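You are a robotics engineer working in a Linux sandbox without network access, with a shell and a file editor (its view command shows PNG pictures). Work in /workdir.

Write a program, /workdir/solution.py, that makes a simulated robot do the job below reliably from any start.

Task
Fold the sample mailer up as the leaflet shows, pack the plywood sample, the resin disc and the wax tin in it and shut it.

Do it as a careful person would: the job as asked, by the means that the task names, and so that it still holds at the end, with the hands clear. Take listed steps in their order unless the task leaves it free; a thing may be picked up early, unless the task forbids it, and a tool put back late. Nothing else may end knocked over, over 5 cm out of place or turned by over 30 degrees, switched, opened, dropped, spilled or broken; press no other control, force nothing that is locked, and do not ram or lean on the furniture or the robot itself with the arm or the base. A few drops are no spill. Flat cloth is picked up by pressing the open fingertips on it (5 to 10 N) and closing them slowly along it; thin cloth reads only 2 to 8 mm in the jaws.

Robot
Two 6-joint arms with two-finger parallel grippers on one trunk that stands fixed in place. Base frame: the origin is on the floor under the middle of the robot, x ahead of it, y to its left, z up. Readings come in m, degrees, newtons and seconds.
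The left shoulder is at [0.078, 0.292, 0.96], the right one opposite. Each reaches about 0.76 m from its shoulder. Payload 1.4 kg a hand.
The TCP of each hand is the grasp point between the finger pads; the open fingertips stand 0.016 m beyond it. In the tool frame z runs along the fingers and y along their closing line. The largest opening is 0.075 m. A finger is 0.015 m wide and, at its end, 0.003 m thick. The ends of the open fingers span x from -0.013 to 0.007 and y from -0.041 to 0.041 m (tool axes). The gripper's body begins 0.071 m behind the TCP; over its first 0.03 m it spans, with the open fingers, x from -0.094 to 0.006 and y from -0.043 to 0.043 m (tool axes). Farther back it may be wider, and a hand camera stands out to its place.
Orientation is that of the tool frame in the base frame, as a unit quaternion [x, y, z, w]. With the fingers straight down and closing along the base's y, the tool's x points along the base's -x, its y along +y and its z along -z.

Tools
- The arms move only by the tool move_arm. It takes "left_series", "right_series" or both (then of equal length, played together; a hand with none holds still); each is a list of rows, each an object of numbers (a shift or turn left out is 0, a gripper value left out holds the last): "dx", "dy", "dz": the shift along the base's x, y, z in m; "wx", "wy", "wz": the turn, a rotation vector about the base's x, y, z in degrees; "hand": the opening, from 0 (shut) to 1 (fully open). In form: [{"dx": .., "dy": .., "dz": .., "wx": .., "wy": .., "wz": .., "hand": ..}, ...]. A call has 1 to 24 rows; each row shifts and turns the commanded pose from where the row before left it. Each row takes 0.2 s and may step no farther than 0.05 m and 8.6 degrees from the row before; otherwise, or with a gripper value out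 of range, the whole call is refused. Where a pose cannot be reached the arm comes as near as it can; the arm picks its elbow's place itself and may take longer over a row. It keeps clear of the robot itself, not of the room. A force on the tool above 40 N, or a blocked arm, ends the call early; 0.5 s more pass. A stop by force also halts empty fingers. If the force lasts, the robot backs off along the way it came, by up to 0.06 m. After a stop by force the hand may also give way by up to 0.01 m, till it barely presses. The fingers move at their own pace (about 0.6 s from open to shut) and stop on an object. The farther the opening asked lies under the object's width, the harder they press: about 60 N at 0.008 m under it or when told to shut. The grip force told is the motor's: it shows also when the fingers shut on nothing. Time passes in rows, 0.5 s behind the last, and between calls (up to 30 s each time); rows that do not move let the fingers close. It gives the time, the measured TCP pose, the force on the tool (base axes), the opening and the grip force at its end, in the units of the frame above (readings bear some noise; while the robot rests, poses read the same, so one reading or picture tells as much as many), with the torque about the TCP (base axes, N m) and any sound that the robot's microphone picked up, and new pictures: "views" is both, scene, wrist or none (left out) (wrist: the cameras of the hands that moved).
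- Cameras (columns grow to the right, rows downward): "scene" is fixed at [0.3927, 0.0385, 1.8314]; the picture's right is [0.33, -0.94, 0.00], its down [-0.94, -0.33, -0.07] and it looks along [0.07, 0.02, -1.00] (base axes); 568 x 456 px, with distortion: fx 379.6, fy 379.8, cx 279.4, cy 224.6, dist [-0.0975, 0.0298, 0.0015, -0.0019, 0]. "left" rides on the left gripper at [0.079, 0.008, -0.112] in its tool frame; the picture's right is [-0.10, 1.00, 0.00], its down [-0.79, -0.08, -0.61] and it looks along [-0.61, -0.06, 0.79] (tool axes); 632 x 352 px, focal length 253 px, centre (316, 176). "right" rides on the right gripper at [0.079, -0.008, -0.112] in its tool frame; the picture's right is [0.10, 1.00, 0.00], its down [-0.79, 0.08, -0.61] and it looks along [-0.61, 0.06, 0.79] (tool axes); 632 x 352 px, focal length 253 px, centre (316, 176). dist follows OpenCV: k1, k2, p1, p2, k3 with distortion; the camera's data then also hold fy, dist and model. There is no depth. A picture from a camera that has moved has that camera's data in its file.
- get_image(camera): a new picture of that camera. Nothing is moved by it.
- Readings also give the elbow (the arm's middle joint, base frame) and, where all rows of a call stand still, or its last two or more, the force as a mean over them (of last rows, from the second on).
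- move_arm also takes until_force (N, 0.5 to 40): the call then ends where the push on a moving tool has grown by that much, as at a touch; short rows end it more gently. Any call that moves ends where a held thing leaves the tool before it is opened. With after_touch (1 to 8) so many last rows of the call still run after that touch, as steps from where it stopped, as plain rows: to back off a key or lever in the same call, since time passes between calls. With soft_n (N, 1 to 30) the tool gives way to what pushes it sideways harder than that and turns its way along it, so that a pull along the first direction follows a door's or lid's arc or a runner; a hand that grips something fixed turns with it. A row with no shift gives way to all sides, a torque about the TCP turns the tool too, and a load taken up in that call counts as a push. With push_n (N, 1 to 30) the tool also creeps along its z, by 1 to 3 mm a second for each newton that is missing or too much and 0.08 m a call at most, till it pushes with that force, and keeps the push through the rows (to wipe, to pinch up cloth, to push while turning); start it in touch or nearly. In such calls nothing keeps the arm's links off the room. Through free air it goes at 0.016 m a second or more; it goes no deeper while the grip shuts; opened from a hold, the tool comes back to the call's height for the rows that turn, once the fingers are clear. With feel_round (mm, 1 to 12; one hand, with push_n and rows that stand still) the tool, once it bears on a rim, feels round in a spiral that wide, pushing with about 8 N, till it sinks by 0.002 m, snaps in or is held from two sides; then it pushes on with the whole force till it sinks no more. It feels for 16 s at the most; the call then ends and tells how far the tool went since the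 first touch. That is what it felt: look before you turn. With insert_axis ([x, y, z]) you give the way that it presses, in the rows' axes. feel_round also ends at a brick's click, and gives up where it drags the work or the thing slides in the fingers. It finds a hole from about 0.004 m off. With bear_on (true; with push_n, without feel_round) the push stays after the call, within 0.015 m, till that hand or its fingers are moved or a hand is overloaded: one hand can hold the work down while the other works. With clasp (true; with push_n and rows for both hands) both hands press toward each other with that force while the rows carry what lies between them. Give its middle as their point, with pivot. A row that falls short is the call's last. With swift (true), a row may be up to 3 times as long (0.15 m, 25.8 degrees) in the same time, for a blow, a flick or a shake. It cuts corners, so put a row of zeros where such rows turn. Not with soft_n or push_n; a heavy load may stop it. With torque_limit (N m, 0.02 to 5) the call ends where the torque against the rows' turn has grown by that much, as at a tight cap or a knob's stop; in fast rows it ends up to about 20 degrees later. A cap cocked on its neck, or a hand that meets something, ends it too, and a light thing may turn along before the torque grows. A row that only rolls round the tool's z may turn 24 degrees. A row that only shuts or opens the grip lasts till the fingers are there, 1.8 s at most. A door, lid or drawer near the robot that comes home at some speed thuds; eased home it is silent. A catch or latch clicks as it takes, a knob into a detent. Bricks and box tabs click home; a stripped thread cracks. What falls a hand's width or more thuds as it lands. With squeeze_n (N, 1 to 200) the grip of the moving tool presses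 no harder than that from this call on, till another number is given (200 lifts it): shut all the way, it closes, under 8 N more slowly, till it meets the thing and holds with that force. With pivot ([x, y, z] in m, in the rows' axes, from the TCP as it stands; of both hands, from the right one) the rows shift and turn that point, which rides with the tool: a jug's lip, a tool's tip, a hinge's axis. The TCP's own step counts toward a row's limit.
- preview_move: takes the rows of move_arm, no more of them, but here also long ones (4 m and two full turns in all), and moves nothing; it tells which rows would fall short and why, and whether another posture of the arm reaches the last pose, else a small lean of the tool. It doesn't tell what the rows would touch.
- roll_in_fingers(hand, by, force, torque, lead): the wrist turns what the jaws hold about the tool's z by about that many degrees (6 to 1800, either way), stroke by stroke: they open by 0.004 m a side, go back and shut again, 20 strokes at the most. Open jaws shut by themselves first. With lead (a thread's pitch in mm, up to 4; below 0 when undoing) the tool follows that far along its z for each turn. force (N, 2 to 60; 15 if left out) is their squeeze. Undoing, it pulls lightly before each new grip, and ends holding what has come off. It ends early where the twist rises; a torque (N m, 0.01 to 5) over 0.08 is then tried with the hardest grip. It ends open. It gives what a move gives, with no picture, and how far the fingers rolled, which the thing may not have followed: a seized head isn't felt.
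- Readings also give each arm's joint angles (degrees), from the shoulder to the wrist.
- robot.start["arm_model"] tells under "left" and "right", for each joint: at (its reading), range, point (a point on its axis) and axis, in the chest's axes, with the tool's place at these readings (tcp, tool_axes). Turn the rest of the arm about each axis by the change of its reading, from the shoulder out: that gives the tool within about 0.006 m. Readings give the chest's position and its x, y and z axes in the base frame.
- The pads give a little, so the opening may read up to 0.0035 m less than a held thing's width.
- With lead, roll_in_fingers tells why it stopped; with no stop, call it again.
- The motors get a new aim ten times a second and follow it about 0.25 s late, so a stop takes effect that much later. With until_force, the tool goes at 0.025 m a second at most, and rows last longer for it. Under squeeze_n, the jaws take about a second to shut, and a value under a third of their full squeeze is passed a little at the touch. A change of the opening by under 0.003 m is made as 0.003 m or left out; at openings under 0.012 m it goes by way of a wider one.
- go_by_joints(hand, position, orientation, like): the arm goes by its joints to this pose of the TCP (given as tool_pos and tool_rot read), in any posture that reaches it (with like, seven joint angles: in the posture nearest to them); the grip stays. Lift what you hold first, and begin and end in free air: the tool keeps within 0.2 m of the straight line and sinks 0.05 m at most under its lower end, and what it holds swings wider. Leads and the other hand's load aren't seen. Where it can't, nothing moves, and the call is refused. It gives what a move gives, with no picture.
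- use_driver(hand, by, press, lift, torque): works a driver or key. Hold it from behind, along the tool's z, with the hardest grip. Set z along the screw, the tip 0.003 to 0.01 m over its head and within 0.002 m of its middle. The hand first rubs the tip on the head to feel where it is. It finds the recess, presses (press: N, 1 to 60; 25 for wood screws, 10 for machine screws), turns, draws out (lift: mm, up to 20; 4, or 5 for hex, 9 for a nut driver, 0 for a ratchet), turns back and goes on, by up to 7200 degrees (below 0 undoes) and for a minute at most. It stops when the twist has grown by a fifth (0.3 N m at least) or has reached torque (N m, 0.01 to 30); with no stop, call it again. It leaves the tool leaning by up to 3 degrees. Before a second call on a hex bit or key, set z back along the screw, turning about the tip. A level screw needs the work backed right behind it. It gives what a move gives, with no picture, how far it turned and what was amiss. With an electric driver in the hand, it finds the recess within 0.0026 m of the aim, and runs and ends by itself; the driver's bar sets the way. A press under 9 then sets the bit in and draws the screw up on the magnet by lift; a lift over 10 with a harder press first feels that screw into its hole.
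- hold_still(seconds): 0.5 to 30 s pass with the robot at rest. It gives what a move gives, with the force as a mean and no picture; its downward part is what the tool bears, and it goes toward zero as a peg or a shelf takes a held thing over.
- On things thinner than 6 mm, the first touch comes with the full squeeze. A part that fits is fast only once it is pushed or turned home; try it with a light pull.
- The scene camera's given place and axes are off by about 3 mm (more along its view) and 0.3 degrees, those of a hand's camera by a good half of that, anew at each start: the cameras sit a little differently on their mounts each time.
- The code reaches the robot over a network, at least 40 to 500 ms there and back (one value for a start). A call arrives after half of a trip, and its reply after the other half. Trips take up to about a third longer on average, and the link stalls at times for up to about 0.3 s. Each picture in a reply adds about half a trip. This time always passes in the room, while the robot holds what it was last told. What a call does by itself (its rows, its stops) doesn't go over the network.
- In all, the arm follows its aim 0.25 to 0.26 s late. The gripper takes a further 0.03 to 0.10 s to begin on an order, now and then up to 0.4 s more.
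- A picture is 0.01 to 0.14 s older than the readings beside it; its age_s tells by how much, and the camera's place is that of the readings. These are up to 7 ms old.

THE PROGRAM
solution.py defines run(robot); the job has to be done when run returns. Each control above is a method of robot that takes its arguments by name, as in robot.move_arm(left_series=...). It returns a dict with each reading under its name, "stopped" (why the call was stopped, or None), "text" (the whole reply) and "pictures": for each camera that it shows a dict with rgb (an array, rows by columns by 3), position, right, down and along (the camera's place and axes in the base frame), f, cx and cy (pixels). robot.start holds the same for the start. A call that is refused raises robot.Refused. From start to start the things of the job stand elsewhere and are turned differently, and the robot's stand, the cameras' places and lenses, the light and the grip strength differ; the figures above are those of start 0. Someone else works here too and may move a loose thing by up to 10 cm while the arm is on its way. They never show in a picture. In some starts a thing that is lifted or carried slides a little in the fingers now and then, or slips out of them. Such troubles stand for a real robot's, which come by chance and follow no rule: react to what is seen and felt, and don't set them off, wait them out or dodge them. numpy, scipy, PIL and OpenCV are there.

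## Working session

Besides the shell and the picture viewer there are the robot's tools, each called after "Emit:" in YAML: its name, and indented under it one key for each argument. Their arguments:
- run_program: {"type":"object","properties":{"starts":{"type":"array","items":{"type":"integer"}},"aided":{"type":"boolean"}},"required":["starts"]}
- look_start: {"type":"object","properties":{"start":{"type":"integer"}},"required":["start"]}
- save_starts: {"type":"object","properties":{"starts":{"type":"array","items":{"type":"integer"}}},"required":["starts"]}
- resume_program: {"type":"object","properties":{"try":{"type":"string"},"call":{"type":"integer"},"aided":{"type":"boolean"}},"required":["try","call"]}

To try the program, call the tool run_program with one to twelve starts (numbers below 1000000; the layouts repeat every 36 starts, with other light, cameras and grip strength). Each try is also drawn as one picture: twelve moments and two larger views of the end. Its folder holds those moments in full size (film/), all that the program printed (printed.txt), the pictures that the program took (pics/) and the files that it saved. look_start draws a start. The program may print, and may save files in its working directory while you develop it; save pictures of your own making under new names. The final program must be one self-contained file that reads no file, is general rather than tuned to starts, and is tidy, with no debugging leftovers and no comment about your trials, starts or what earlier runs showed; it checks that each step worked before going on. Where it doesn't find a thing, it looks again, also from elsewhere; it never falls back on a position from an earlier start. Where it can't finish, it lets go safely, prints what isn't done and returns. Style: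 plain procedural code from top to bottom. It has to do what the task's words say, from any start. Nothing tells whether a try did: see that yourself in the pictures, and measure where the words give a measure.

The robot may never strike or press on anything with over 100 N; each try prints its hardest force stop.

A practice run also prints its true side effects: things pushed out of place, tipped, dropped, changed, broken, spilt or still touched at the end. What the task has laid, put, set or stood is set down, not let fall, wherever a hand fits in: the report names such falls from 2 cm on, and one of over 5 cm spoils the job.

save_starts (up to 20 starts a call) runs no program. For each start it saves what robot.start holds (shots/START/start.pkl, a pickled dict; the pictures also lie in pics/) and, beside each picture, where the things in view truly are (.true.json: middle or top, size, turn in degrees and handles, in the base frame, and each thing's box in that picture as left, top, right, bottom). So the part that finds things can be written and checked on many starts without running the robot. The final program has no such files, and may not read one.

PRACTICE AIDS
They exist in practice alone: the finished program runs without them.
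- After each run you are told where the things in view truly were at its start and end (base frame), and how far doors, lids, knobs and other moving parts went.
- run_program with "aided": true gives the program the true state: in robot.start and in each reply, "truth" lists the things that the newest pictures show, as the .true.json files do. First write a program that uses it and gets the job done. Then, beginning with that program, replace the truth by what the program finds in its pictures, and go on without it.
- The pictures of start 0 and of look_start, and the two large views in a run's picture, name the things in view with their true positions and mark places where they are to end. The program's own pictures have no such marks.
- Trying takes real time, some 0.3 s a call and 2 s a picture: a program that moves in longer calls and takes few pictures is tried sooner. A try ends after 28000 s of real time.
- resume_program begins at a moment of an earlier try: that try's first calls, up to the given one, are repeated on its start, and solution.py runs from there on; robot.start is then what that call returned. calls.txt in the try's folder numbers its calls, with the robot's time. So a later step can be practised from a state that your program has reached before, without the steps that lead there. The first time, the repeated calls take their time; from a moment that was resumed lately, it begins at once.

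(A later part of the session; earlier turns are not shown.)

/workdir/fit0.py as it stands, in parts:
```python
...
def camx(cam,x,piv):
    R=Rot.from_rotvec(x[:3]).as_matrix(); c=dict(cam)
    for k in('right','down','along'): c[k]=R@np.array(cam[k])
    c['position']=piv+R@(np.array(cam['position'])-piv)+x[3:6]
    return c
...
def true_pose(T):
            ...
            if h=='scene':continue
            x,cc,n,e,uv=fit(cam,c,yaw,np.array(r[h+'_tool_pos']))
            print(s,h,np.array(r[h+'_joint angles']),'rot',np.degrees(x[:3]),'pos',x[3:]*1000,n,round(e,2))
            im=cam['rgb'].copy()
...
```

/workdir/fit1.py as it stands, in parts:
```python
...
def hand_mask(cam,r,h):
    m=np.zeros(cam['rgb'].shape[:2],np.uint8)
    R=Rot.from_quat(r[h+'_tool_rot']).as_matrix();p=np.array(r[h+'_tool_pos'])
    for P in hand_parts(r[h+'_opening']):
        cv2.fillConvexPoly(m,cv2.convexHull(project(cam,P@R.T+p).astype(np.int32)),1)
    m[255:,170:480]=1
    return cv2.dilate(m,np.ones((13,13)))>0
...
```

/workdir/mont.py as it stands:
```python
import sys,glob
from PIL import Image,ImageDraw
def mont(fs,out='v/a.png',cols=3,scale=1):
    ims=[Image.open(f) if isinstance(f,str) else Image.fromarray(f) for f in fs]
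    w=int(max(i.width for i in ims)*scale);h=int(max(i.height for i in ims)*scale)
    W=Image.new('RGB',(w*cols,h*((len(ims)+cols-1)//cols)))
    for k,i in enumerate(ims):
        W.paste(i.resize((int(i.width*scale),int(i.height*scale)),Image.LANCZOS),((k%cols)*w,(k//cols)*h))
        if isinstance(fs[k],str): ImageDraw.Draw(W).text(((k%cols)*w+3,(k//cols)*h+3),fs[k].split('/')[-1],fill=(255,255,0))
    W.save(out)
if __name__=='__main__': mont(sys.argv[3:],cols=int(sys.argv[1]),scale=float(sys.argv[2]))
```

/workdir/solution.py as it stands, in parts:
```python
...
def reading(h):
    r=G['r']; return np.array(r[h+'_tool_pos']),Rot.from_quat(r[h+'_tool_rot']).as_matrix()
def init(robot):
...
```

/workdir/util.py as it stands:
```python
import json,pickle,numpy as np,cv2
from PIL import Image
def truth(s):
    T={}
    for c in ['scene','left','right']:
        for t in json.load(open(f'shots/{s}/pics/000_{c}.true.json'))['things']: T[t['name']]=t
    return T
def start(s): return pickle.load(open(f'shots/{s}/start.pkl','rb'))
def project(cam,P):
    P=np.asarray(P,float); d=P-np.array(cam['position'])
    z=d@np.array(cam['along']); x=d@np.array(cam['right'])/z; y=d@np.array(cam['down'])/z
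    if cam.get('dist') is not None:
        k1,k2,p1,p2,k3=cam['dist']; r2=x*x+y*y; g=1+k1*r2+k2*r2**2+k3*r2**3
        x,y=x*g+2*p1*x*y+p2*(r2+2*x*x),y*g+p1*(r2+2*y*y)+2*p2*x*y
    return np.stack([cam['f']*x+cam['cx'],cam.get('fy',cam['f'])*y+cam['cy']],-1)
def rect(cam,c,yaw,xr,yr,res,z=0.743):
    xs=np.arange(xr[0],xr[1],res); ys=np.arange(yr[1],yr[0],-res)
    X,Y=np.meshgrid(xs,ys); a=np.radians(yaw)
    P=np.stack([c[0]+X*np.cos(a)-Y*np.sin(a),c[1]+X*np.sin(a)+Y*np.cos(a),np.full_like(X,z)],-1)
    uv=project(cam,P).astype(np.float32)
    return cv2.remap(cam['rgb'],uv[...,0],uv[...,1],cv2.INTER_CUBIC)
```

View /workdir/v/a.png

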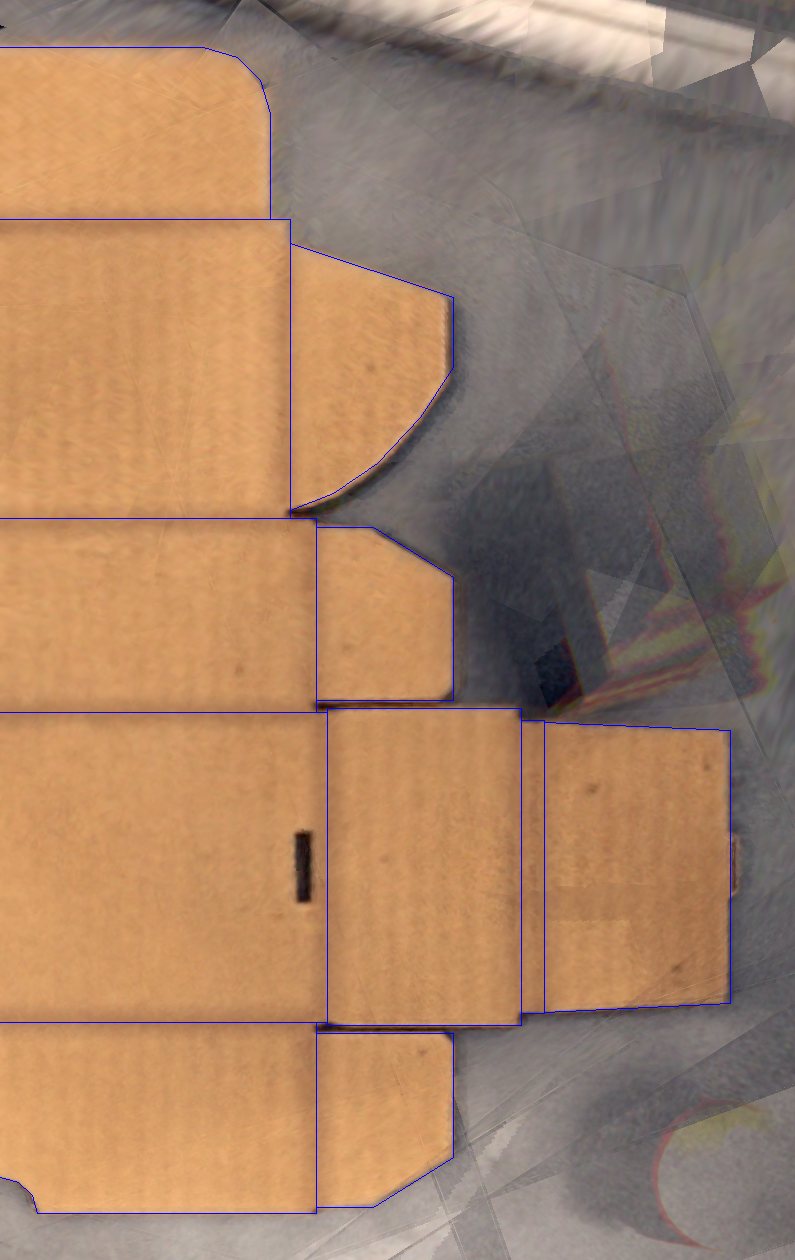

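```bash
cd /workdir
mkdir -p src; cat > src/a_model.py <<'E'
import cv2
import numpy as np
from scipy.spatial.transform import Rotation

# Lengths are in mm and angles in degrees. The mailer's own frame has its origin on the table under the middle of
# the bottom panel, x along the box (left end negative), y towards the lid and z up.
TABLE = 740.0
CARD = 2.6
HANDS = ("left", "right")
SIDE = {"left": 1, "right": -1}
DOWN = np.diag([-1.0, 1.0, -1.0])
TIP = np.array([-1.0, 0.0, 16.0])
RANGE = np.array([[-148, 173], [-88, 118], [16, 175], [-88, 88], [2, 178], [-118, 118]], float)
S = {}


class Trouble(Exception):
    pass


def turn(vector):
    """Rotation matrix of a rotation vector."""
    angle = np.radians(np.sqrt(np.dot(vector, vector)))
    if angle < 1e-9:
        return np.eye(3)
    x, y, z = np.radians(vector) / angle
    k = np.array([[0, -z, y], [z, 0, -x], [-y, x, 0]])
    return np.eye(3) + np.sin(angle) * k + (1 - np.cos(angle)) * k @ k


def turn_between(a, b):
    return np.degrees(Rotation.from_matrix(b @ a.T).as_rotvec())


def wrap(angle):
    return (angle + 180) % 360 - 180


def sin(angle):
    return np.sin(np.radians(angle))


def cos(angle):
    return np.cos(np.radians(angle))


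# ---------------------------------------------------------------- the arms

def forward(hand, q):
    """TCP position, tool axes, and a point and the axis of each joint."""
    s = SIDE[hand]
    points = np.array([[60, 0, 919], [80, 0, 960], [80, 0, 1224], [325, 0, 1284], [325, 0, 1210], [325, 0, 1175],
                       [281, 0, 1043.7]]) + [0, 300 * s, 0]
    axes = np.array([[0, 0, -s], [0, 1, 0], [0, 1, 0], [0, 1, 0], [s, 0, 0], [0, 0, s]], float)
    tool = DOWN
    for j, angle in enumerate(q - np.array([0, 0, 90, 90, 90, 0])):
        r = turn(axes[j] * angle)
        points[j + 1:] = points[j] + (points[j + 1:] - points[j]) @ r.T
        axes[j + 1:] = axes[j + 1:] @ r.T
        tool = r @ tool
    return points[6], tool, points[:6], axes


def inverse(hand, position, tool):
    """Joint angles for a TCP pose; the elbow comes out under its range where the pose is too far away."""
    s = SIDE[hand]
    wrist = position - tool @ [44, 0, 166.3] - [60, 300 * s, 960]
    bearing = np.degrees(np.arctan2(wrist[1], wrist[0]))
    pitch, lean, roll = Rotation.from_matrix(turn([0, 0, -bearing]) @ tool @ DOWN).as_euler("YXZ", degrees=True)
    out, up = np.hypot(wrist[0], wrist[1]) + 74 * sin(pitch) - 20, wrist[2] + 74 * cos(pitch)
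    bend = np.degrees(np.arccos(np.clip((out ** 2 + up ** 2 - 264 ** 2 - 252.24 ** 2) / (2 * 264 * 252.24), -1, 1)))
    shoulder = np.degrees(np.arctan2(out, up) - np.arctan2(252.24 * sin(bend), 264 + 252.24 * cos(bend)))
    elbow = bend + 13.76
    return np.array([-s * bearing, shoulder, elbow, 180 + pitch - shoulder - elbow, 90 + s * lean, s * roll])


def hand_hulls(opening):
    """Convex pieces of the gripper, in the tool frame."""
    sections = [(16, -9, 3), (-12, -20, 7), (-60, -60, 24), (-71, -80, 24)]
    pieces = [np.array([[x, y, z] for x in (-94, 6) for y in (-45, 45) for z in (-71, -101)], float)]
    for s in (1, -1):
        for pair in (sections[:2], sections[1:]):
            pieces.append(np.array([[x, s * (opening / 2 + y), z] for z, back, thick in pair
                                    for x in (back, 6) for y in (0, thick)], float))
    return pieces


# ---------------------------------------------------------------- the mailer

def die_cut():
    """Each panel's parent, a point and the axis of its crease, and its outline when flat."""
    notch = [(-11 * cos(a), -104 + 11 * sin(a)) for a in range(0, 181, 30)]
    panels = {
        "bottom": (None, None, None, [(-98.2, -46.5), (98.2, -46.5), (98.2, 46.5), (-98.2, 46.5)]),
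        "front": ("bottom", (0, -46.5), (-1, 0), [(-94.8, -104), *notch, (94.8, -104), (94.8, -46.5), (-94.8, -46.5)]),
        "back": ("bottom", (0, 46.5), (1, 0), [(-94.8, 46.5), (94.8, 46.5), (94.8, 104.5), (-94.8, 104.5)]),
        "lid": ("back", (0, 104.5), (1, 0), [(-87, 104.5), (87, 104.5), (87, 194.3), (-87, 194.3)]),
        "flap": ("lid", (0, 194.3), (1, 0), [(-81, 194.3), (81, 194.3), (81, 226), (78, 236), (71, 243), (61, 246),
                                             (-61, 246), (-71, 243), (-78, 236), (-81, 226)])}
    ear = [(94.8, 50), (135.5, 50), (135.5, 87), (112, 102), (94.8, 102)]
    wing = [(87, 107), (100, 112), (113, 121), (126, 135), (135.5, 150), (135.5, 171), (87, 187)]
    for hand in HANDS:
        s = -SIDE[hand]
        for name, parent, crease, outline in [
                ("front ear", "front", 94.8, [(x, -y) for x, y in ear[::-1]]),
                ("back ear", "back", 94.8, ear),
                ("wing", "lid", 87, wing),
                ("outer", "bottom", 98.2, [(98.2, -47.5), (156.2, -47.5), (156.2, 47.5), (98.2, 47.5)]),
                ("top", hand + " outer", 156.2, [(156.2, -44), (163.1, -44), (163.1, 44), (156.2, 44)]),
                ("inner", hand + " top", 163.1, [(163.1, -43.5), (219, -41), (219, 41), (163.1, 43.5)])]:
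            panels[hand + " " + name] = (parent, (s * crease, 0), (0, -s), [(s * x, y) for x, y in outline[::s]])
    return {name: (parent, point and np.array([*point, CARD / 2]), axis and np.array([*axis, 0.0]),
                   np.array([[x, y, CARD / 2] for x, y in outline]))
            for name, (parent, point, axis, outline) in panels.items()}


PANELS = die_cut()
CREASES = list(PANELS)[1:]


def panel_frames(angles):
    """For each panel the turn and shift that take it from flat to folded, in the mailer's frame."""
    frames = {"bottom": (np.eye(3), np.zeros(3))}
    for name in CREASES:
        parent, point, axis, _ = PANELS[name]
        r, (above, shift) = turn(axis * angles.get(name, 0.0)), frames[parent]
        frames[name] = (above @ r, above @ (point - r @ point) + shift)
    return frames


def edge_samples():
    """Points along all panels' edges, the outward direction at each, and the panel's number."""
    points, normals, owners = [], [], []
    for k, (_, _, _, outline) in enumerate(PANELS.values()):
        for a, b in zip(outline, np.roll(outline, -1, 0)):
            length = np.linalg.norm(b - a)
            count = max(1, int(length / 4))
            for i in range(count):
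                points.append(a + (b - a) * (i + 0.5) / count)
                normals.append(np.array([b[1] - a[1], a[0] - b[0], 0]) / length)
                owners.append(k)
    return np.array(points), np.array(normals), np.array(owners)


def carried_by(crease):
    """Which panels move when this crease is bent."""
    names = {crease}
    for name in CREASES:
        if PANELS[name][0] in names:
            names.add(name)
    return np.array([name in names for name in PANELS])


EDGE, EDGE_NORMAL, EDGE_PANEL = edge_samples()
CARRIED = np.array([carried_by(name)[EDGE_PANEL] for name in CREASES])


E
cat > src/b_see.py <<'E'
# ---------------------------------------------------------------- seeing
# One state vector, with its covariance, holds the mailer's pose and creases, the offsets of each arm's joints, the
# errors of the cameras' mounts, and the play that is new in each picture. Every picture refines it.

POSE = slice(0, 3)
FOLDS = slice(3, 19)
OFFSETS = {"left": slice(19, 25), "right": slice(25, 31)}
MOUNT = {"left": slice(31, 37), "right": slice(37, 43), "scene": slice(43, 49)}
PLAY = slice(49, 55)


def start_state():
    spread = np.zeros(55)
    spread[POSE], spread[FOLDS], spread[PLAY] = (10, 10, 3), 0.3, (0.3, 0.3, 0.3, 0.6, 0.6, 0.6)
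    spread[MOUNT["scene"]] = 0.3, 0.3, 0.3, 3, 3, 4
    for hand in HANDS:
        spread[OFFSETS[hand]] = 0.5, 0.5, 0.7, 2, 2, 2.5
        spread[MOUNT[hand]] = 0.2, 0.2, 0.2, 1.6, 1.6, 1.6
    S.update(x=np.zeros(55), cov=np.diag(spread ** 2), grey={})


def folds():
    return dict(zip(CREASES, S["x"][FOLDS]))


def reset(index, value, spread):
    S["x"][index] = value
    S["cov"][index, :] = S["cov"][:, index] = 0
    S["cov"][index, index] = spread ** 2


def expect(angles, spread):
    """Says where creases should stand now, and how sure that is."""
    for name, angle in angles.items():
        reset(FOLDS.start + CREASES.index(name), angle, spread)


def may_have_slid(distance, angle):
    S["cov"][POSE, POSE] += np.diag([distance, distance, angle]) ** 2


def mailer_frame():
    x, y, yaw = S["x"][POSE]
    return turn([0, 0, yaw]), np.array([x, y, TABLE])


def joints(hand):
    return np.delete(np.array(S["reply"][hand + "_joint angles"], float), 2)


def read_pose(hand):
    reply = S["reply"]
    return np.array(reply[hand + "_tool_pos"]) * 1000, Rotation.from_quat(reply[hand + "_tool_rot"]).as_matrix()


def true_arm(hand):
    """The arm as it truly stands: its reading, put right by the joints' offsets."""
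    position, tool = read_pose(hand)
    plain, plain_tool, _, _ = forward(hand, joints(hand))
    true, true_tool, points, axes = forward(hand, joints(hand) + S["x"][OFFSETS[hand]])
    return position + true - plain, true_tool @ plain_tool.T @ tool, points, axes


def camera(name, picture):
    """Where the camera truly is, and the twists (state index, axis, point) by which the state moves it."""
    axes = np.array([picture["right"], picture["down"], picture["along"]], float).T
    place, mount, twists = np.array(picture["position"]) * 1000, S["x"][MOUNT[name]], []
    if name in HANDS:
        position, tool = read_pose(name)
        true, true_tool, points, joint_axes = true_arm(name)
        play = S["x"][PLAY]
        r = turn(play[:3]) @ true_tool @ tool.T
        place, axes = true + play[3:] + r @ (place - position), r @ axes
        twists += [(OFFSETS[name].start + j, joint_axes[j], points[j]) for j in range(6)]
        twists += [(PLAY.start + j, np.eye(3)[j % 3], true if j < 3 else None) for j in range(6)]
    twists += [(MOUNT[name].start + j, axes[:, j % 3], place if j < 3 else None) for j in range(6)]
    return {"place": place + axes @ mount[3:], "axes": axes @ turn(mount[:3]), "twists": twists,
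            "f": np.array([picture["f"], picture.get("fy", picture["f"])]),
            "centre": np.array([picture["cx"], picture["cy"]]), "dist": picture.get("dist"),
            "shape": picture["rgb"].shape[:2]}


def project(cam, points):
    local = (points - cam["place"]) @ cam["axes"]
    flat = local[..., :2] / np.maximum(local[..., 2:], 5.0)
    if cam["dist"] is not None:
        k1, k2, p1, p2, k3 = cam["dist"]
        x, y = flat[..., 0], flat[..., 1]
        r2 = np.minimum(x * x + y * y, 1.6)
        gain = 1 + k1 * r2 + k2 * r2 ** 2 + k3 * r2 ** 3
        flat = np.stack([x * gain + 2 * p1 * x * y + p2 * (r2 + 2 * x * x),
                         y * gain + p1 * (r2 + 2 * y * y) + 2 * p2 * x * y], -1)
    return flat * cam["f"] + cam["centre"]


def sample(image, pixels):
    pixels = np.clip(pixels, -9000, 9000).astype(np.float32)
    return cv2.remap(image, pixels[..., 0], pixels[..., 1], cv2.INTER_LINEAR, borderValue=np.nan)


def paint(mask, cam, points, convex=True):
    """Fills the picture of a polygon, or of a convex body, as far as it lies before the camera."""
    depth = (points - cam["place"]) @ cam["axes"][:, 2] - 10
    kept = []
    for i in range(len(points)):
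        if depth[i] >= 0:
            kept.append(points[i])
        for j in range(i) if convex else [(i + 1) % len(points)]:
            if depth[i] * depth[j] < 0:
                kept.append(points[i] + (points[j] - points[i]) * depth[i] / (depth[i] - depth[j]))
    if len(kept) > 2:
        pixels = np.round(np.clip(project(cam, np.array(kept)), -20000, 20000) * 4).astype(np.int32)
        cv2.fillPoly(mask, [cv2.convexHull(pixels) if convex else pixels], 1, shift=2)


def robot_mask(name, cam):
    """The pixels that the robot's own arms may cover."""
    mask = np.zeros(cam["shape"], np.uint8)
    ball = np.array([[x, y, z] for x in (-1, 0, 1) for y in (-1, 0, 1) for z in (-1, 0, 1) if (x + y + z) % 2], float)
    ball /= np.linalg.norm(ball, axis=1)[:, None]
    for hand in HANDS:
        position, tool, points, _ = true_arm(hand)
        for piece in hand_hulls(S["reply"][hand + "_opening"] * 1000):
            paint(mask, cam, position + (piece + (hand != name) * 3 * np.sign(piece - piece.mean(0))) @ tool.T)
        if hand != name:
            rods = [(points[1], points[2], 55), (points[2], points[3], 55), (points[3], points[4], 70),
                    (points[4], position + tool @ [-44, 0, -110], 50),
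                    (position + tool @ [0, 0, -125], position + tool @ [85, 0, -118], 22)]
            for a, b, radius in rods:
                paint(mask, cam, np.vstack([a + radius * ball, b + radius * ball]))
    if name in HANDS:
        mask[255:, 170:470] = 1
    else:
        paint(mask, cam, np.array([[x, y, z] for x in (-130, 125) for y in (-400, 400) for z in (860, 920)], float))
    return cv2.dilate(mask, np.ones((9, 9) if name in HANDS else (3, 3))) > 0


def tint(rgb):
    """How much redder than blue each pixel is: the same in light and in shade."""
    soft = cv2.GaussianBlur(rgb.astype(np.float32), (0, 0), 0.7)
    return np.log((soft[..., 0] + 2) / (soft[..., 2] + 2)), soft.max(-1)


def card_map(name, rgb, hidden):
    """1 on card, 0 on the grey table, NaN behind the robot."""
    colour, light = tint(rgb)
    if name not in S["grey"]:
        counts = np.histogram(colour[~hidden & (light > 50)], np.arange(-0.4, 1.4, 0.01))[0].astype(float)
        counts = cv2.GaussianBlur(counts[None], (0, 0), 2.5)[0]
        S["grey"][name] = -0.395 + 0.01 * np.argmax(counts[:-38] * counts[38:])
    card = np.clip((colour - S["grey"][name]) / 0.38, 0, 1).astype(np.float32)
    card[light < 18] = 0
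    card[hidden] = np.nan
    return card


def outline(cam):
    """The points of the mailer's outline in this view: places, pixels, outward directions, sample numbers."""
    r, origin = mailer_frame()
    frames = [(r @ a, r @ b + origin) for a, b in panel_frames(folds()).values()]
    mask = np.zeros(cam["shape"], np.uint8)
    for (a, b), (_, _, _, corners) in zip(frames, PANELS.values()):
        for face in (-CARD / 2, CARD / 2):
            paint(mask, cam, (corners + [0, 0, face]) @ a.T + b, convex=False)
    turns, shifts = np.array([a for a, _ in frames])[EDGE_PANEL], np.array([b for _, b in frames])[EDGE_PANEL]
    points = np.einsum("nij,nj->ni", turns, EDGE) + shifts
    outward, face = np.einsum("nij,nj->ni", turns, EDGE_NORMAL), turns[:, :, 2]
    pixels = project(cam, points)
    along = project(cam, points + np.cross(face, outward)) - pixels
    stride = np.linalg.norm(along, axis=1) + 1e-9
    normals = np.c_[along[:, 1], -along[:, 0]] / stride[:, None]
    normals *= np.sign(((project(cam, points + outward) - pixels) * normals).sum(1))[:, None]
    points = points + face * CARD / 2 * np.sign(((project(cam, points + face) - pixels) * normals).sum(1))[:, None]
    pixels = project(cam, points)
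    beyond = sample(mask.astype(np.float32), pixels[:, None] + normals[:, None] * np.array([2.5, 5])[:, None])
    seen = np.flatnonzero((beyond.max(1) < 0.3) & ((points - cam["place"]) @ cam["axes"][:, 2] > 25) & (stride > 0.1))
    return points[seen], pixels[seen], normals[seen], seen


def slopes(cam, points, pixels, normals, seen):
    """How far each outline point moves along its direction, in pixels, for each element of the state."""
    gradient = np.stack([((project(cam, points + 0.1 * e) - pixels) * normals).sum(1) / 0.1 for e in np.eye(3)], 1)
    r, origin = mailer_frame()
    frames = panel_frames(folds())
    table = np.zeros((len(points), len(S["x"])))
    table[:, :2] = gradient[:, :2]
    table[:, 2] = np.radians(np.cross(points - origin, gradient)[:, 2])
    for k, name in enumerate(CREASES):
        (a, b), (_, point, axis, _) = frames[name], PANELS[name]
        lever = points - origin - r @ (a @ point + b)
        table[:, FOLDS.start + k] = np.radians(np.cross(lever, gradient) @ (r @ a @ axis)) * CARRIED[k, seen]
    for index, axis, point in cam["twists"]:
        table[:, index] = -(gradient @ axis if point is None else np.radians(np.cross(points - point, gradient) @ axis))
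    return table


def find_edges(card, pixels, normals, reach):
    """The nearest step from card to no card along each direction, within reach: its distance and strength."""
    steps = np.arange(-reach.max() - 2, reach.max() + 2.1, 0.5)
    profile = sample(card, pixels[:, None] + steps[None, :, None] * normals[:, None])
    drop, steps = np.nan_to_num(profile[:, :-8] - profile[:, 8:]), steps[4:-4]
    best = (drop * (abs(steps) <= reach[:, None]) * (1 - 0.3 * abs(steps) / reach[:, None])).argmax(1)
    strength = drop[np.arange(len(best)), best] * (abs(steps[best]) <= reach)
    weight = np.clip(drop - 0.6 * strength[:, None], 0, 1) * (abs(np.arange(len(steps)) - best[:, None]) < 7)
    return (weight * steps).sum(1) / (weight.sum(1) + 1e-9), strength


def refine(name, picture, card, prior, reaches):
    """Fits the state to the picture's edges. Returns the information matrix and the matched share and count."""
    inverse_cov = np.linalg.inv(S["cov"])
    information, share, count = inverse_cov, 0.0, 0
    for limit in reaches:
        cam = camera(name, picture)
        points, pixels, normals, seen = outline(cam)
        if len(seen) < 8:
            return inverse_cov, 0.0, 0
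        table = slopes(cam, points, pixels, normals, seen)
        reach = np.clip(2.5 * np.sqrt(((table @ S["cov"]) * table).sum(1)) + 2, 3, limit)
        gap, strength = find_edges(card, pixels, normals, reach)
        found, step = strength > 0.35, np.zeros(len(prior))
        for _ in range(4):
            weight = found * 0.3 / (1 + ((gap - table @ step) / np.maximum(0.8, reach / 4)) ** 2)
            information = inverse_cov + table.T @ (table * weight[:, None])
            step = np.linalg.solve(information, table.T @ (weight * gap) + inverse_cov @ (prior - S["x"]))
        S["x"] = S["x"] + step
        visible = np.isfinite(sample(card, pixels[:, None] + normals[:, None] * np.array([-3, 3])[:, None]).sum(1))
        count = int((found & (abs(gap - table @ step) < 1.8)).sum())
        share = count / max(1, visible.sum())
    return information, share, count


def rough_aim(name, picture, card):
    """A first guess at a wrist's offsets, from a search for the turn that puts card inside the outline."""
    cam = camera(name, picture)
    points, pixels, normals, seen = outline(cam)
    table = slopes(cam, points, pixels, normals, seen)[:, OFFSETS[name]][:, 3:]
    guesses = np.stack(np.meshgrid(*[np.arange(-7, 7.1, 1.0)] * 3), -1).reshape(-1, 3)
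    moved = pixels + (guesses @ table.T)[..., None] * normals
    score = np.nansum(sample(card, moved - 6 * normals) - sample(card, moved + 6 * normals), 1)
    S["x"][OFFSETS[name]][3:] += guesses[np.argmax(score - 0.2 * (guesses ** 2).sum(1))]


def use_picture(name, picture):
    """Refines the state from one picture; says which share of the outline in view lay where it should."""
    first = name not in S["grey"]
    for j, spread in enumerate((0.3, 0.3, 0.3, 0.6, 0.6, 0.6)):
        reset(PLAY.start + j, 0.0, spread)
    card = card_map(name, picture["rgb"], robot_mask(name, camera(name, picture)))
    prior = S["x"].copy()
    if first and name in HANDS:
        rough_aim(name, picture, card)
    information, share, count = refine(name, picture, card, prior, (24, 18, 13, 9, 6, 4, 3, 3))
    if share < 0.5 or count < 20:
        S["x"] = prior
        if first:
            del S["grey"][name]
        return 0.0
    S["cov"] = np.linalg.inv(information)
    return share


E
cat > dev.py <<'E'
import glob,pickle,sys,os,time
from PIL import Image
exec(''.join(open(f).read() for f in sorted(glob.glob('/workdir/src/[a-y]_*.py'))))
np.set_printoptions(precision=1,suppress=True,linewidth=220)
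from mont import mont
import util
from fit0 import true_pose
def overlay(name,pic,k=1):
    cam=camera(name,pic); im=pic['rgb'].copy(); m=robot_mask(name,cam); im[m]=im[m]*0.7+np.array([0,0,50])
    im=cv2.resize(im,None,fx=k,fy=k,interpolation=cv2.INTER_CUBIC)
    for u in outline(cam)[1]: cv2.circle(im,tuple(np.round((u+.5)*k-.5).astype(int)),1,(0,255,255),-1)
    return im
E
cat > t1.py <<'E'
from dev import *
ims=[]
for s in(1,15):
    start_state(); c,yaw=true_pose(util.truth(s)); 
    for j,v in enumerate([c[0]*1000,c[1]*1000,yaw]): reset(j,v,0.2)
    for tag,r,l,rr in pickle.load(open(f'runs/004_start{s}/log.pkl','rb')):
        S['reply']=r
        for h,pic in (r.get('pictures') or {}).items():
            t=time.time(); x0=true_arm(h)[0]; sh=use_picture(h,pic); 
            q=joints(h); p,R=read_pose(h)
            print(s,h,f'{time.time()-t:.2f} {sh:.2f}','off',S['x'][OFFSETS[h]],'mount',S['x'][MOUNT[h]],'play',S['x'][PLAY],'dTCP',true_arm(h)[0]+S['x'][PLAY][3:]-x0, abs(inverse(h,p,R)-q).max().round(2),abs(forward(h,q)[0]-p).max().round(1))
            ims.append(overlay(h,pic))
mont(ims[:12],scale=.8)
E
python3 t1.py
```

```text
1 left 0.14 0.96 off [ 0.1  0.3  0.2 -1.   0.8 -2. ] mount [ 0.  -0.   0.   0.   0.2  0.5] play [ 0.   0.  -0.   0.  -0.  -0.1] dTCP [ 3.7  2.2 -4.5] 0.11 0.4
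1 left 0.05 0.97 off [-0.1  0.4  0.3 -0.9  0.7 -2.3] mount [0.  0.  0.  0.1 0.7 0.6] play [ 0.1  0.2 -0.   0.   0.4 -0. ] dTCP [-0.6  1.8 -0.7] 0.08 0.4
1 left 0.04 0.93 off [ 0.1  0.5  0.  -0.8  0.7 -2.1] mount [-0.   0.  -0.   1.6  0.4  0.7] play [ 0.2  0.1  0.1  0.2 -0.2 -0.4] dTCP [-0.1 -1.6 -0.4] 0.08 0.1
1 left 0.05 0.90 off [ 0.3  0.4  0.2 -0.8  0.6 -2.1] mount [ 0.   0.1 -0.   2.8  1.2  1. ] play [-0.2 -0.1 -0.2 -0.  -1.   0.5] dTCP [-1.1 -2.2  0.3] 0.1 0.4
1 left 0.05 0.94 off [ 0.1  0.3  0.2 -0.6  0.1 -2.2] mount [0.1 0.3 0.1 3.  1.3 1.9] play [-0.3 -0.3 -0.   0.8 -0.5  1.2] dTCP [ 1.1 -0.7  2.6] 0.1 0.4
1 left 0.04 0.96 off [ 0.1  0.2  0.2 -0.6  0.2 -2.1] mount [0.1 0.3 0.1 3.  0.9 2. ] play [-0.1 -0.3 -0.   0.3  0.1  0.5] dTCP [ 0.3 -0.   1. ] 0.06 0.4
1 left 0.04 0.82 off [ 0.3  0.1  0.5 -0.9  0.2 -2. ] mount [0.1 0.3 0.1 3.2 0.4 1.1] play [-0.2  0.1 -0.3 -0.3 -1.3  0.2] dTCP [-0.5 -2.6 -0. ] 0.08 0.2
1 left 0.05 0.94 off [ 0.3  0.2  0.  -0.5  0.2 -2.2] mount [0.1 0.3 0.2 2.6 0.  1.8] play [ 0.6  0.1 -0.2  0.5 -0.3 -0.3] dTCP [ 1.4 -0.5  0.3] 0.11 0.4
1 left 0.04 0.89 off [ 0.3  0.2  0.  -0.4  0.2 -2.2] mount [0.1 0.3 0.2 2.6 0.  1.8] play [ 0.2 -0.1 -0.3  0.4  0.1  0. ] dTCP [0.5 0.1 0. ] 0.08 0.2
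1 right 0.10 0.96 off [ 0.8 -0.1  0.3 -1.7  0.7  1.9] mount [-0.   0.   0.   0.5 -1.6 -0.6] play [ 0.  -0.2 -0.  -0.2  0.  -0.1] dTCP [ 1.7  7.4 -1.9] 0.12 0.3
1 left 0.04 0.99 off [ 0.3  0.3 -0.1 -0.3  0.2 -2.1] mount [0.1 0.3 0.1 2.7 0.1 1.8] play [-0.   0.3 -0.1 -0.2  0.1  0.1] dTCP [-0.4  0.1  0.1] 0.05 0.3
1 right 0.05 0.97 off [ 0.9 -0.2  0.6 -1.7  0.7  1.9] mount [-0.1 -0.  -0.   0.6 -0.7  0.3] play [ 0.  -0.1 -0.  -0.2  0.1 -0.2] dTCP [-1.6 -0.1 -0.6] 0.11 0.4
1 left 0.04 0.99 off [ 0.3  0.4 -0.1 -0.3  0.2 -2.1] mount [0.1 0.3 0.1 2.7 0.2 1.8] play [-0.   0.2 -0.1 -0.2  0.1  0.1] dTCP [-0.2  0.1  0.1] 0.07 0.5
1 right 0.05 0.99 off [ 0.9 -0.3  0.7 -1.8  0.7  1.9] mount [-0.1 -0.  -0.   0.7 -0.5  0.5] play [ 0.1 -0.1  0.  -0.2  0.2 -0.1] dTCP [-0.6  0.3 -0.2] 0.02 0.2
1 left 0.04 0.99 off [ 0.3  0.4 -0.2 -0.2  0.2 -2.1] mount [0.1 0.3 0.1 2.7 0.3 1.7] play [-0.   0.1 -0.1 -0.1  0.1  0.1] dTCP [-0.1  0.1  0.1] 0.07 0.5
1 right 0.05 0.98 off [ 1.  -0.3  0.8 -1.9  0.7  1.9] mount [-0.1 -0.  -0.   0.8 -0.9  0.4] play [ 0.1 -0.1  0.2 -0.5  0.1 -0. ] dTCP [-0.7  0.4 -0.1] 0.11 0.5
1 left 0.04 0.99 off [ 0.3  0.4 -0.2 -0.2  0.2 -2.1] mount [0.1 0.3 0.1 2.7 0.3 1.6] play [-0.   0.1 -0.1 -0.1  0.1  0.1] dTCP [-0.1  0.1  0.1] 0.07 0.5
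15 left 0.10 0.95 off [-0.5 -0.1 -0.2  0.4 -0.3  2.2] mount [-0.   0.  -0.   0.5  0.4 -0.2] play [-0.   0.   0.1  0.1  0.1  0. ] dTCP [0.3 0.9 2.2] 0.1 0.2
15 left 0.05 0.94 off [-0.6 -0.1  0.5  0.1 -0.4  2.2] mount [-0.1  0.  -0.   0.2  1.1 -1.5] play [ 0.1  0.4  0.1 -0.5  0.1 -0.3] dTCP [-2.9  1.6 -2.9] 0.1 0.2
15 left 0.05 0.95 off [-0.6  0.2 -0.1  0.3 -0.4  2.4] mount [-0.1 -0.1 -0.1  1.2 -0.1 -2. ] play [ 0.3  0.4  0.3  0.3  0.  -0.8] dTCP [ 1.5 -0.9 -0.9] 0.1 0.2
15 left 0.05 0.99 off [-0.6  0.3 -0.1  0.4 -0.7  2.4] mount [-0.1  0.1 -0.   1.6 -0.1 -2.3] play [-0.4 -0.1 -0.1  0.3 -0.4  0.2] dTCP [ 0.2 -1.  -0.1] 0.11 0.2
15 left 0.05 0.99 off [-0.8  0.3 -0.3  0.6 -1.   2.3] mount [-0.1  0.2  0.   1.7 -0.  -1.6] play [-0.4 -0.2  0.   0.6 -0.4  0.7] dTCP [ 0.9 -0.3  1.6] 0.08 0.2
15 left 0.04 0.92 off [-0.7  0.3 -0.3  0.6 -1.   2.3] mount [-0.1  0.2  0.   1.8 -0.1 -1.7] play [-0.1 -0.1 -0.1  0.4 -0.1  0.1] dTCP [ 0.4 -0.3  0.2] 0.1 0.3
15 left 0.04 0.75 off [-0.7  0.2 -0.1  0.5 -1.1  2.4] mount [-0.   0.2  0.   1.5 -0.5 -2.3] play [-0.3 -0.1 -0.4  0.2 -1.   0.6] dTCP [ 0.4 -1.9  0.9] 0.12 0.1
15 left 0.05 0.95 off [-0.7  0.3 -0.4  0.7 -1.1  2.4] mount [-0.   0.2  0.1  1.2 -0.7 -2. ] play [ 0.5  0.3  0.1 -0.1 -0.  -0.9] dTCP [ 0.2 -0.  -0.8] 0.05 0.4
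15 left 0.04 0.88 off [-0.7  0.3 -0.4  0.7 -1.   2.4] mount [-0.   0.2  0.1  1.1 -0.6 -1.9] play [ 0.3 -0.2  0.1  0.7 -0.2 -0.2] dTCP [ 0.8 -0.2 -0.3] 0.11 0.4
15 right 0.09 0.92 off [ 1.  -0.4  0.3 -2.2  0.2 -0.2] mount [-0.1  0.   0.   0.2 -2.  -1.1] play [ 0.1 -0.3 -0.  -0.3 -0.  -0.1] dTCP [ 2.4  9.2 -0.2] 0.06 0.2
15 left 0.04 1.00 off [-0.7  0.4 -0.4  0.8 -1.   2.5] mount [-0.   0.2  0.1  1.3 -0.4 -2.1] play [ 0.3  0.4 -0.  -0.1  0.1 -0.3] dTCP [-0.3  0.1 -0.5] 0.1 0.4
15 right 0.05 0.98 off [ 1.1 -0.5  0.7 -2.2  0.3 -0.1] mount [-0.1  0.1  0.   0.7 -0.7  0.2] play [-0.1 -0.1  0.  -0.3  0.1 -0.3] dTCP [-2.1 -0.4 -0.5] 0.09 0.3
15 left 0.04 1.01 off [-0.7  0.5 -0.5  0.8 -1.   2.6] mount [-0.1  0.2  0.1  1.3 -0.4 -2.1] play [ 0.   0.2 -0.1 -0.1  0.1  0. ] dTCP [-0.1  0.1 -0. ] 0.1 0.1
15 right 0.04 1.00 off [ 1.2 -0.6  0.8 -2.3  0.4 -0. ] mount [-0.1  0.   0.   0.6 -0.5  0.5] play [-0.  -0.1 -0.  -0.1  0.2 -0.2] dTCP [-0.5  0.3 -0.3] 0.09 0.3
15 left 0.04 1.01 off [-0.7  0.5 -0.5  0.9 -1.   2.6] mount [-0.1  0.2  0.   1.4 -0.3 -2.2] play [ 0.   0.1 -0.1 -0.   0.1  0. ] dTCP [-0.1  0.1 -0. ] 0.08 0.2
15 right 0.05 1.01 off [ 1.2 -0.6  0.9 -2.4  0.4 -0.1] mount [-0.1  0.   0.   0.8 -0.7  0.4] play [ 0.2 -0.1  0.3 -0.4  0.3 -0.2] dTCP [-0.5  0.5 -0.4] 0.11 0.3
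15 left 0.04 1.01 off [-0.7  0.5 -0.5  0.9 -1.   2.6] mount [-0.1  0.2  0.   1.4 -0.3 -2.3] play [ 0.   0.1 -0.1 -0.   0.1  0. ] dTCP [-0.   0.1 -0. ] 0.08 0.2
```

View /workdir/v/a.png

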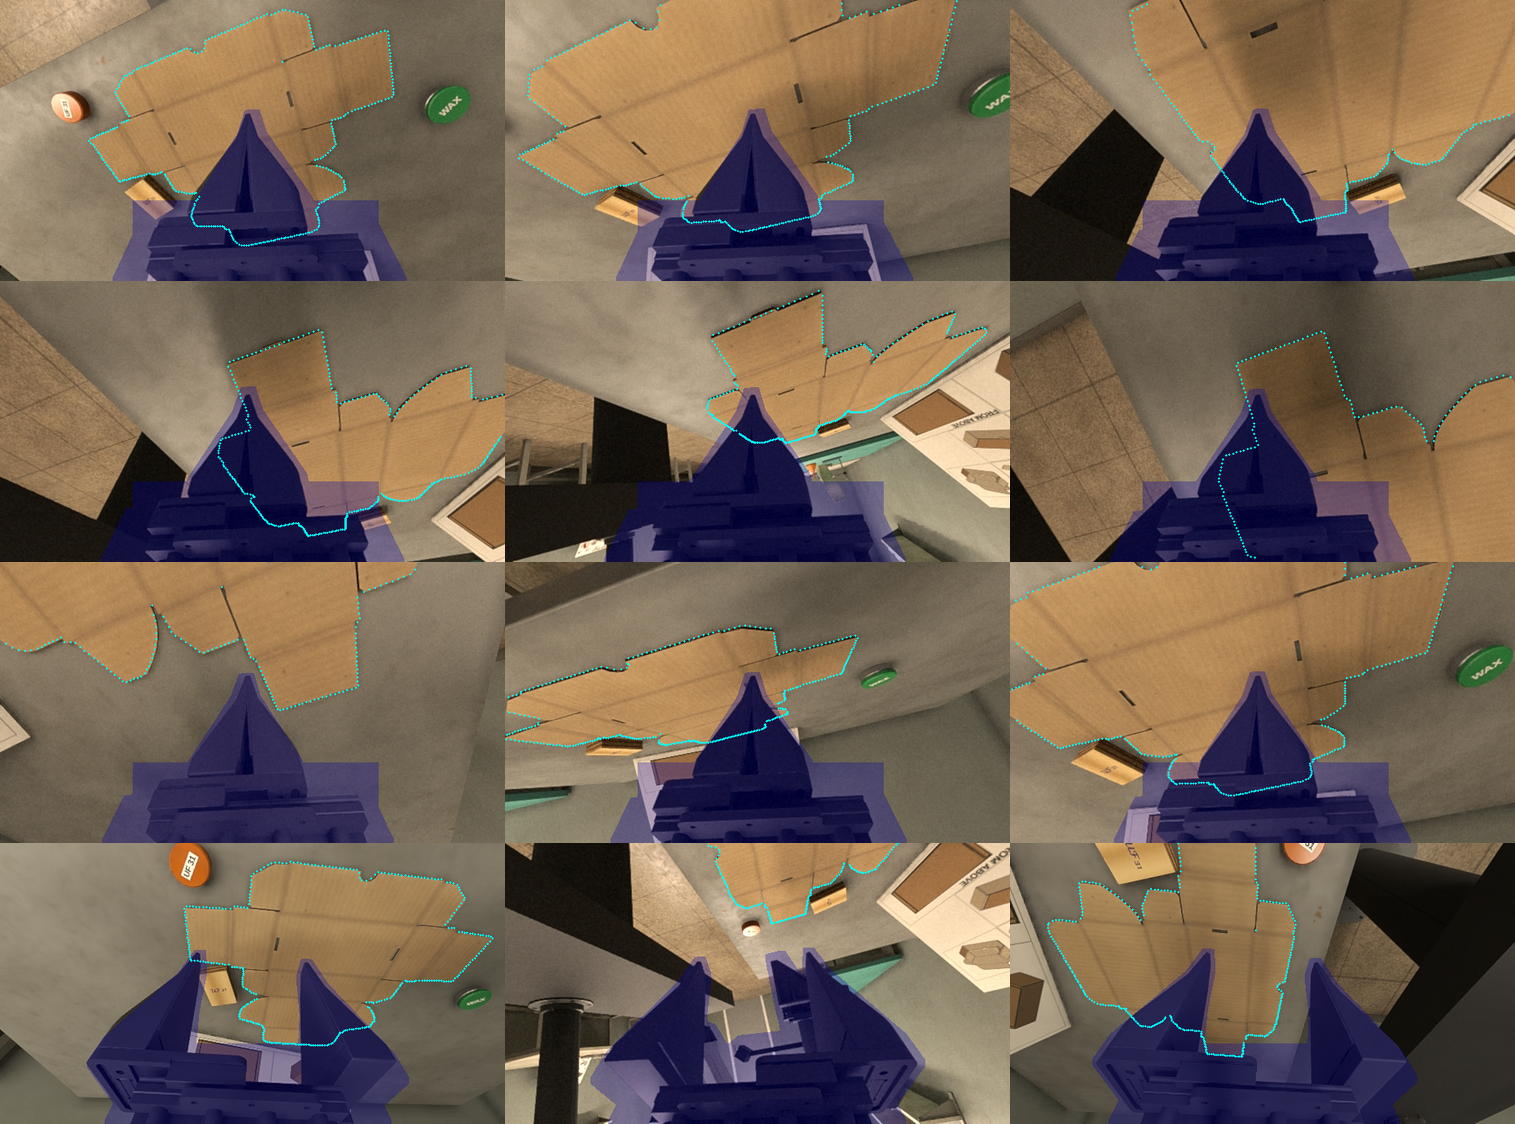

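```bash
cd /workdir; cat > src/c_move.py <<'E'
# ---------------------------------------------------------------- moving
# A pose is (TCP position, tool axes, opening), truly, in the base frame.

def take(reply):
    S["reply"] = reply
    return reply


def command_for(hand, position, tool):
    """The pose to ask for so that the hand truly gets to this one."""
    q = inverse(hand, position, tool)
    return forward(hand, q - S["x"][OFFSETS[hand]])[:2]


def aimed(hand):
    """The true pose that the hand was last sent to."""
    position, tool, opening = S["sent"][hand]
    return (*forward(hand, inverse(hand, position, tool) + S["x"][OFFSETS[hand]])[:2], opening)


def margin(hand, pose):
    """Degrees left to the nearest joint limit at this pose."""
    q = inverse(hand, pose[0], pose[1]) - S["x"][OFFSETS[hand]]
    return min((q - RANGE[:, 0]).min(), (RANGE[:, 1] - q).min())


def move(speed=150.0, **paths):
    """Takes one hand or both through their lists of poses, in step."""
    options = {key: paths.pop(key) for key in list(paths) if key not in HANDS}
    rows = {hand: [] for hand in paths}
    for k in range(max(len(path) for path in paths.values())):
        legs, count = {}, 1.0
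        for hand, path in paths.items():
            position, tool, opening = path[min(k, len(path) - 1)]
            position, tool = command_for(hand, position, tool)
            shift, spin = position - S["sent"][hand][0], turn_between(S["sent"][hand][1], tool)
            count = max(count, np.linalg.norm(shift) / (0.2 * speed), np.linalg.norm(spin) / 8.4)
            legs[hand], S["sent"][hand] = (shift, spin, opening), (position, tool, opening)
        count = int(np.ceil(count - 1e-6))
        for hand, (shift, spin, opening) in legs.items():
            values = [*(shift / count / 1000), *(spin / count), min(1.0, opening / 75)]
            rows[hand] += [dict(zip(("dx", "dy", "dz", "wx", "wy", "wz", "hand"), map(float, values)))] * count
    for first in range(0, max(len(series) for series in rows.values()), 24):
        reply = take(S["robot"].move_arm(**{hand + "_series": series[first:first + 24]
                                            for hand, series in rows.items()}, **options))
        if reply["stopped"] or "out of reach" in reply["text"]:
            for hand in paths:
                S["sent"][hand] = (*read_pose(hand), S["sent"][hand][2])
            return False
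    return True


def held(heading, lean=0.0, toward=0.0):
    """Tool axes: the camera looks along heading, and the hand leans from upright towards a direction."""
    return turn([-lean * sin(toward), lean * cos(toward), 0]) @ turn([0, 0, heading]) @ DOWN


def at(hand, tip, tool, opening=0.0, finger=0):
    """A pose given in the mailer's frame as for the right hand, mirrored for the left.

    tip is the place of the middle between the fingertips, or, with finger, of the pad's end on that side."""
    position = np.array(tip, float) - tool @ (TIP + [0, finger * opening / 2, 0])
    if hand == "left":
        position, tool = position * [-1, 1, 1], np.diag([-1.0, 1, 1]) @ tool @ np.diag([1.0, -1, 1])
    r, origin = mailer_frame()
    return origin + r @ position, r @ tool, opening


def tip_of(hand, finger=0):
    """Where the fingertip is now, in the terms of at()."""
    position, tool, _, _ = true_arm(hand)
    r, origin = mailer_frame()
    side = -SIDE[hand]
    tip = position + tool @ (TIP + [0, side * finger * S["reply"][hand + "_opening"] * 500, 0])
    return r.T @ (tip - origin) * [side, 1, 1]


def look(*names):
    """Takes new pictures and refines the state from them; returns the best share of outline that was matched."""
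    best = 0.0
    for name in names:
        picture = S["robot"].get_image(camera=name)["pictures"][name]
        S["pictures"][name] = picture
        best = max(best, use_picture(name, picture))
    return best


E
cat > src/z_debug.py <<'E'
# ==== development only
import pickle, copy, time, os
np.set_printoptions(precision=1, suppress=True, linewidth=220)
LOG=[]
SHORT={'front wall':'front','back wall':'back','lid':'lid','tuck flap':'flap'}
for _h in HANDS:
    SHORT.update({_h+' '+a:_h+' '+b for a,b in (('front ear','front ear'),('back ear','back ear'),('lid wing','wing'),('outer wall','outer'),('wall top','top'),('inner wall','inner'))})
def abbr(n): return ''.join(w[0] for w in n.split()).upper() if ' ' in n else n
def truth_of(r):
    T={t['name']:t for t in (r.get('truth') or [])}
    return T,{SHORT[k[14:]]:t['now'] for k,t in T.items() if k[14:] in SHORT}
def say(tag,*hands,**kw):
    r=S['reply']; T,A=truth_of(r); m=T.get('sample mailer')
    print(f"#{S.get('n',0)} {r['time']:.0f}s {tag}",*[f"{h[0].upper()} {tip_of(h,kw.get('finger',0))} F{np.array(r[h+'_force'])} o{r[h+'_opening']*1000:.0f}" for h in hands],
          ' '.join(f"{abbr(k)}={A[k]:.0f}" for k in CREASES if k in A and abs(A[k])>=1), (f"M{np.array(m['centre'])*1000} {m['yaw']:.0f} t{m['tilt']}" if m else ''),flush=True)
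def est(tag=''):
    sd=np.sqrt(np.diag(S['cov']))[FOLDS]
    print('   est',tag,S['x'][POSE],' '.join(f"{abbr(k)}={a:.0f}~{s:.0f}" for (k,a),s in zip(folds().items(),sd) if abs(a)>=2),flush=True)
_take=take
def take(reply):
    S['n']=S.get('n',0)+1
    extra=[x for x in reply['text'].split('\n') if not x.startswith(('left_','right_','time','chest')) and 'joints allow' not in x]
    if extra or reply['stopped']: print('   !!',S['n'],reply['stopped'],extra,flush=True)
    return _take(reply)
_use=use_picture
def use_picture(name,picture):
    S['n']=S.get('n',0)+1
    before=(S['x'].copy(),S['cov'].copy(),dict(S['grey']))
    share=_use(name,picture)
    LOG.append(dict(n=S['n'],name=name,picture=picture,reply={k:v for k,v in S['reply'].items() if k!='pictures'},before=before,x=S['x'].copy(),share=share))
    if share<0.7: print('   pic',S['n'],name,round(share,2))
    return share
def checkpoint():
    pickle.dump({k:v for k,v in S.items() if k!='robot'},open(f"state_{S['n']}.pkl",'wb')); print('   checkpoint',S['n'],flush=True)
def restore(robot,path):
    S.update(pickle.load(open(path,'rb'))); S['robot']=robot; S['reply']=dict(S['reply'],**{k:v for k,v in robot.start.items() if k!='pictures'}) if 'left_tool_pos' in robot.start else S['reply']
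def aided_start(robot):
    start_state(); S.update(robot=robot,reply=robot.start,pictures={},n=0)
    S['sent']={h:(*read_pose(h),75.0) for h in HANDS}
    m=truth_of(robot.start)[0]['sample mailer']
    for j,v in enumerate([m['centre'][0]*1000,m['centre'][1]*1000,m['yaw']]): reset(j,v,0.6)
def snap(*names):
    for n in names:
        r=S['robot'].get_image(camera=n); S['n']+=1
        if 'truth' in r: S['reply']=dict(S['reply'],truth=r['truth'])
def run(robot):
    try: experiment(robot)
    finally: pickle.dump(LOG,open('log.pkl','wb'))
E
cat > build.sh <<'E'
#!/bin/bash
# build.sh exp.py : development build
cd /workdir; cat src/[a-y]_*.py src/z_debug.py $1 > solution.py; python3 -m py_compile solution.py && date
E
chmod +x build.sh
cat > exp.py <<'E'
def experiment(robot):
    aided_start(robot)
    both=lambda *a,**k:{h:[at(h,*a,**k)] for h in HANDS}
    move(**both((150,0,120),held(100),0)); look('left','right')
    move(**both((140,0,50),held(180,10,0),0)); look('left','right')
    print(S['x'][19:43])
    H=held(180,30,0)
    move(right=[at('right',(70,10,20),H)]); say('above','right')
    for z in (6,3,1,-1,-3,-5,-8):
        move(right=[at('right',(70,10,z),H)]*3,speed=40); say(f'press {z}','right')
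    T=held(180,15,270); f=1 if (T@[0,1,0])[1]<0 else -1
    P=lambda y,z:at('left',(45,y,z),T,30,f)
    move(left=[P(-112,50),P(-112,10)]); look('left'); checkpoint()
    for z in (3,1,-1): move(left=[P(-112,z)]*3,speed=40); say(f'down {z}','left',finger=f)
    for y in (-105,-103,-101,-99): move(left=[P(y,-1)]*3,speed=40); say(f'in {y}','left',finger=f)
    arc=lambda a,r:P(-46.5-r*cos(a),r*sin(a))
    snap('left')
    for a in (4,8,15,25,40,60):
        move(left=[arc(a,52.5)]*2,speed=40); say(f'arc {a}','left',finger=f)
    snap('left')
    for top in (60,90,110,130):
        move(left=[arc(a,48) for a in range(top-30,top+1,10)]*1,speed=60); say(f'arc {top}','left',finger=f)
        move(left=[arc(a,48) for a in range(top-10,top-51,-10)],speed=60); say(f'back','left',finger=f)
    S['reply']=robot.hold_still(seconds=8); say('wait')
    snap('left','right')
E
./build.sh exp.py
```

```text
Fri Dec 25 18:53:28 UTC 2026
```

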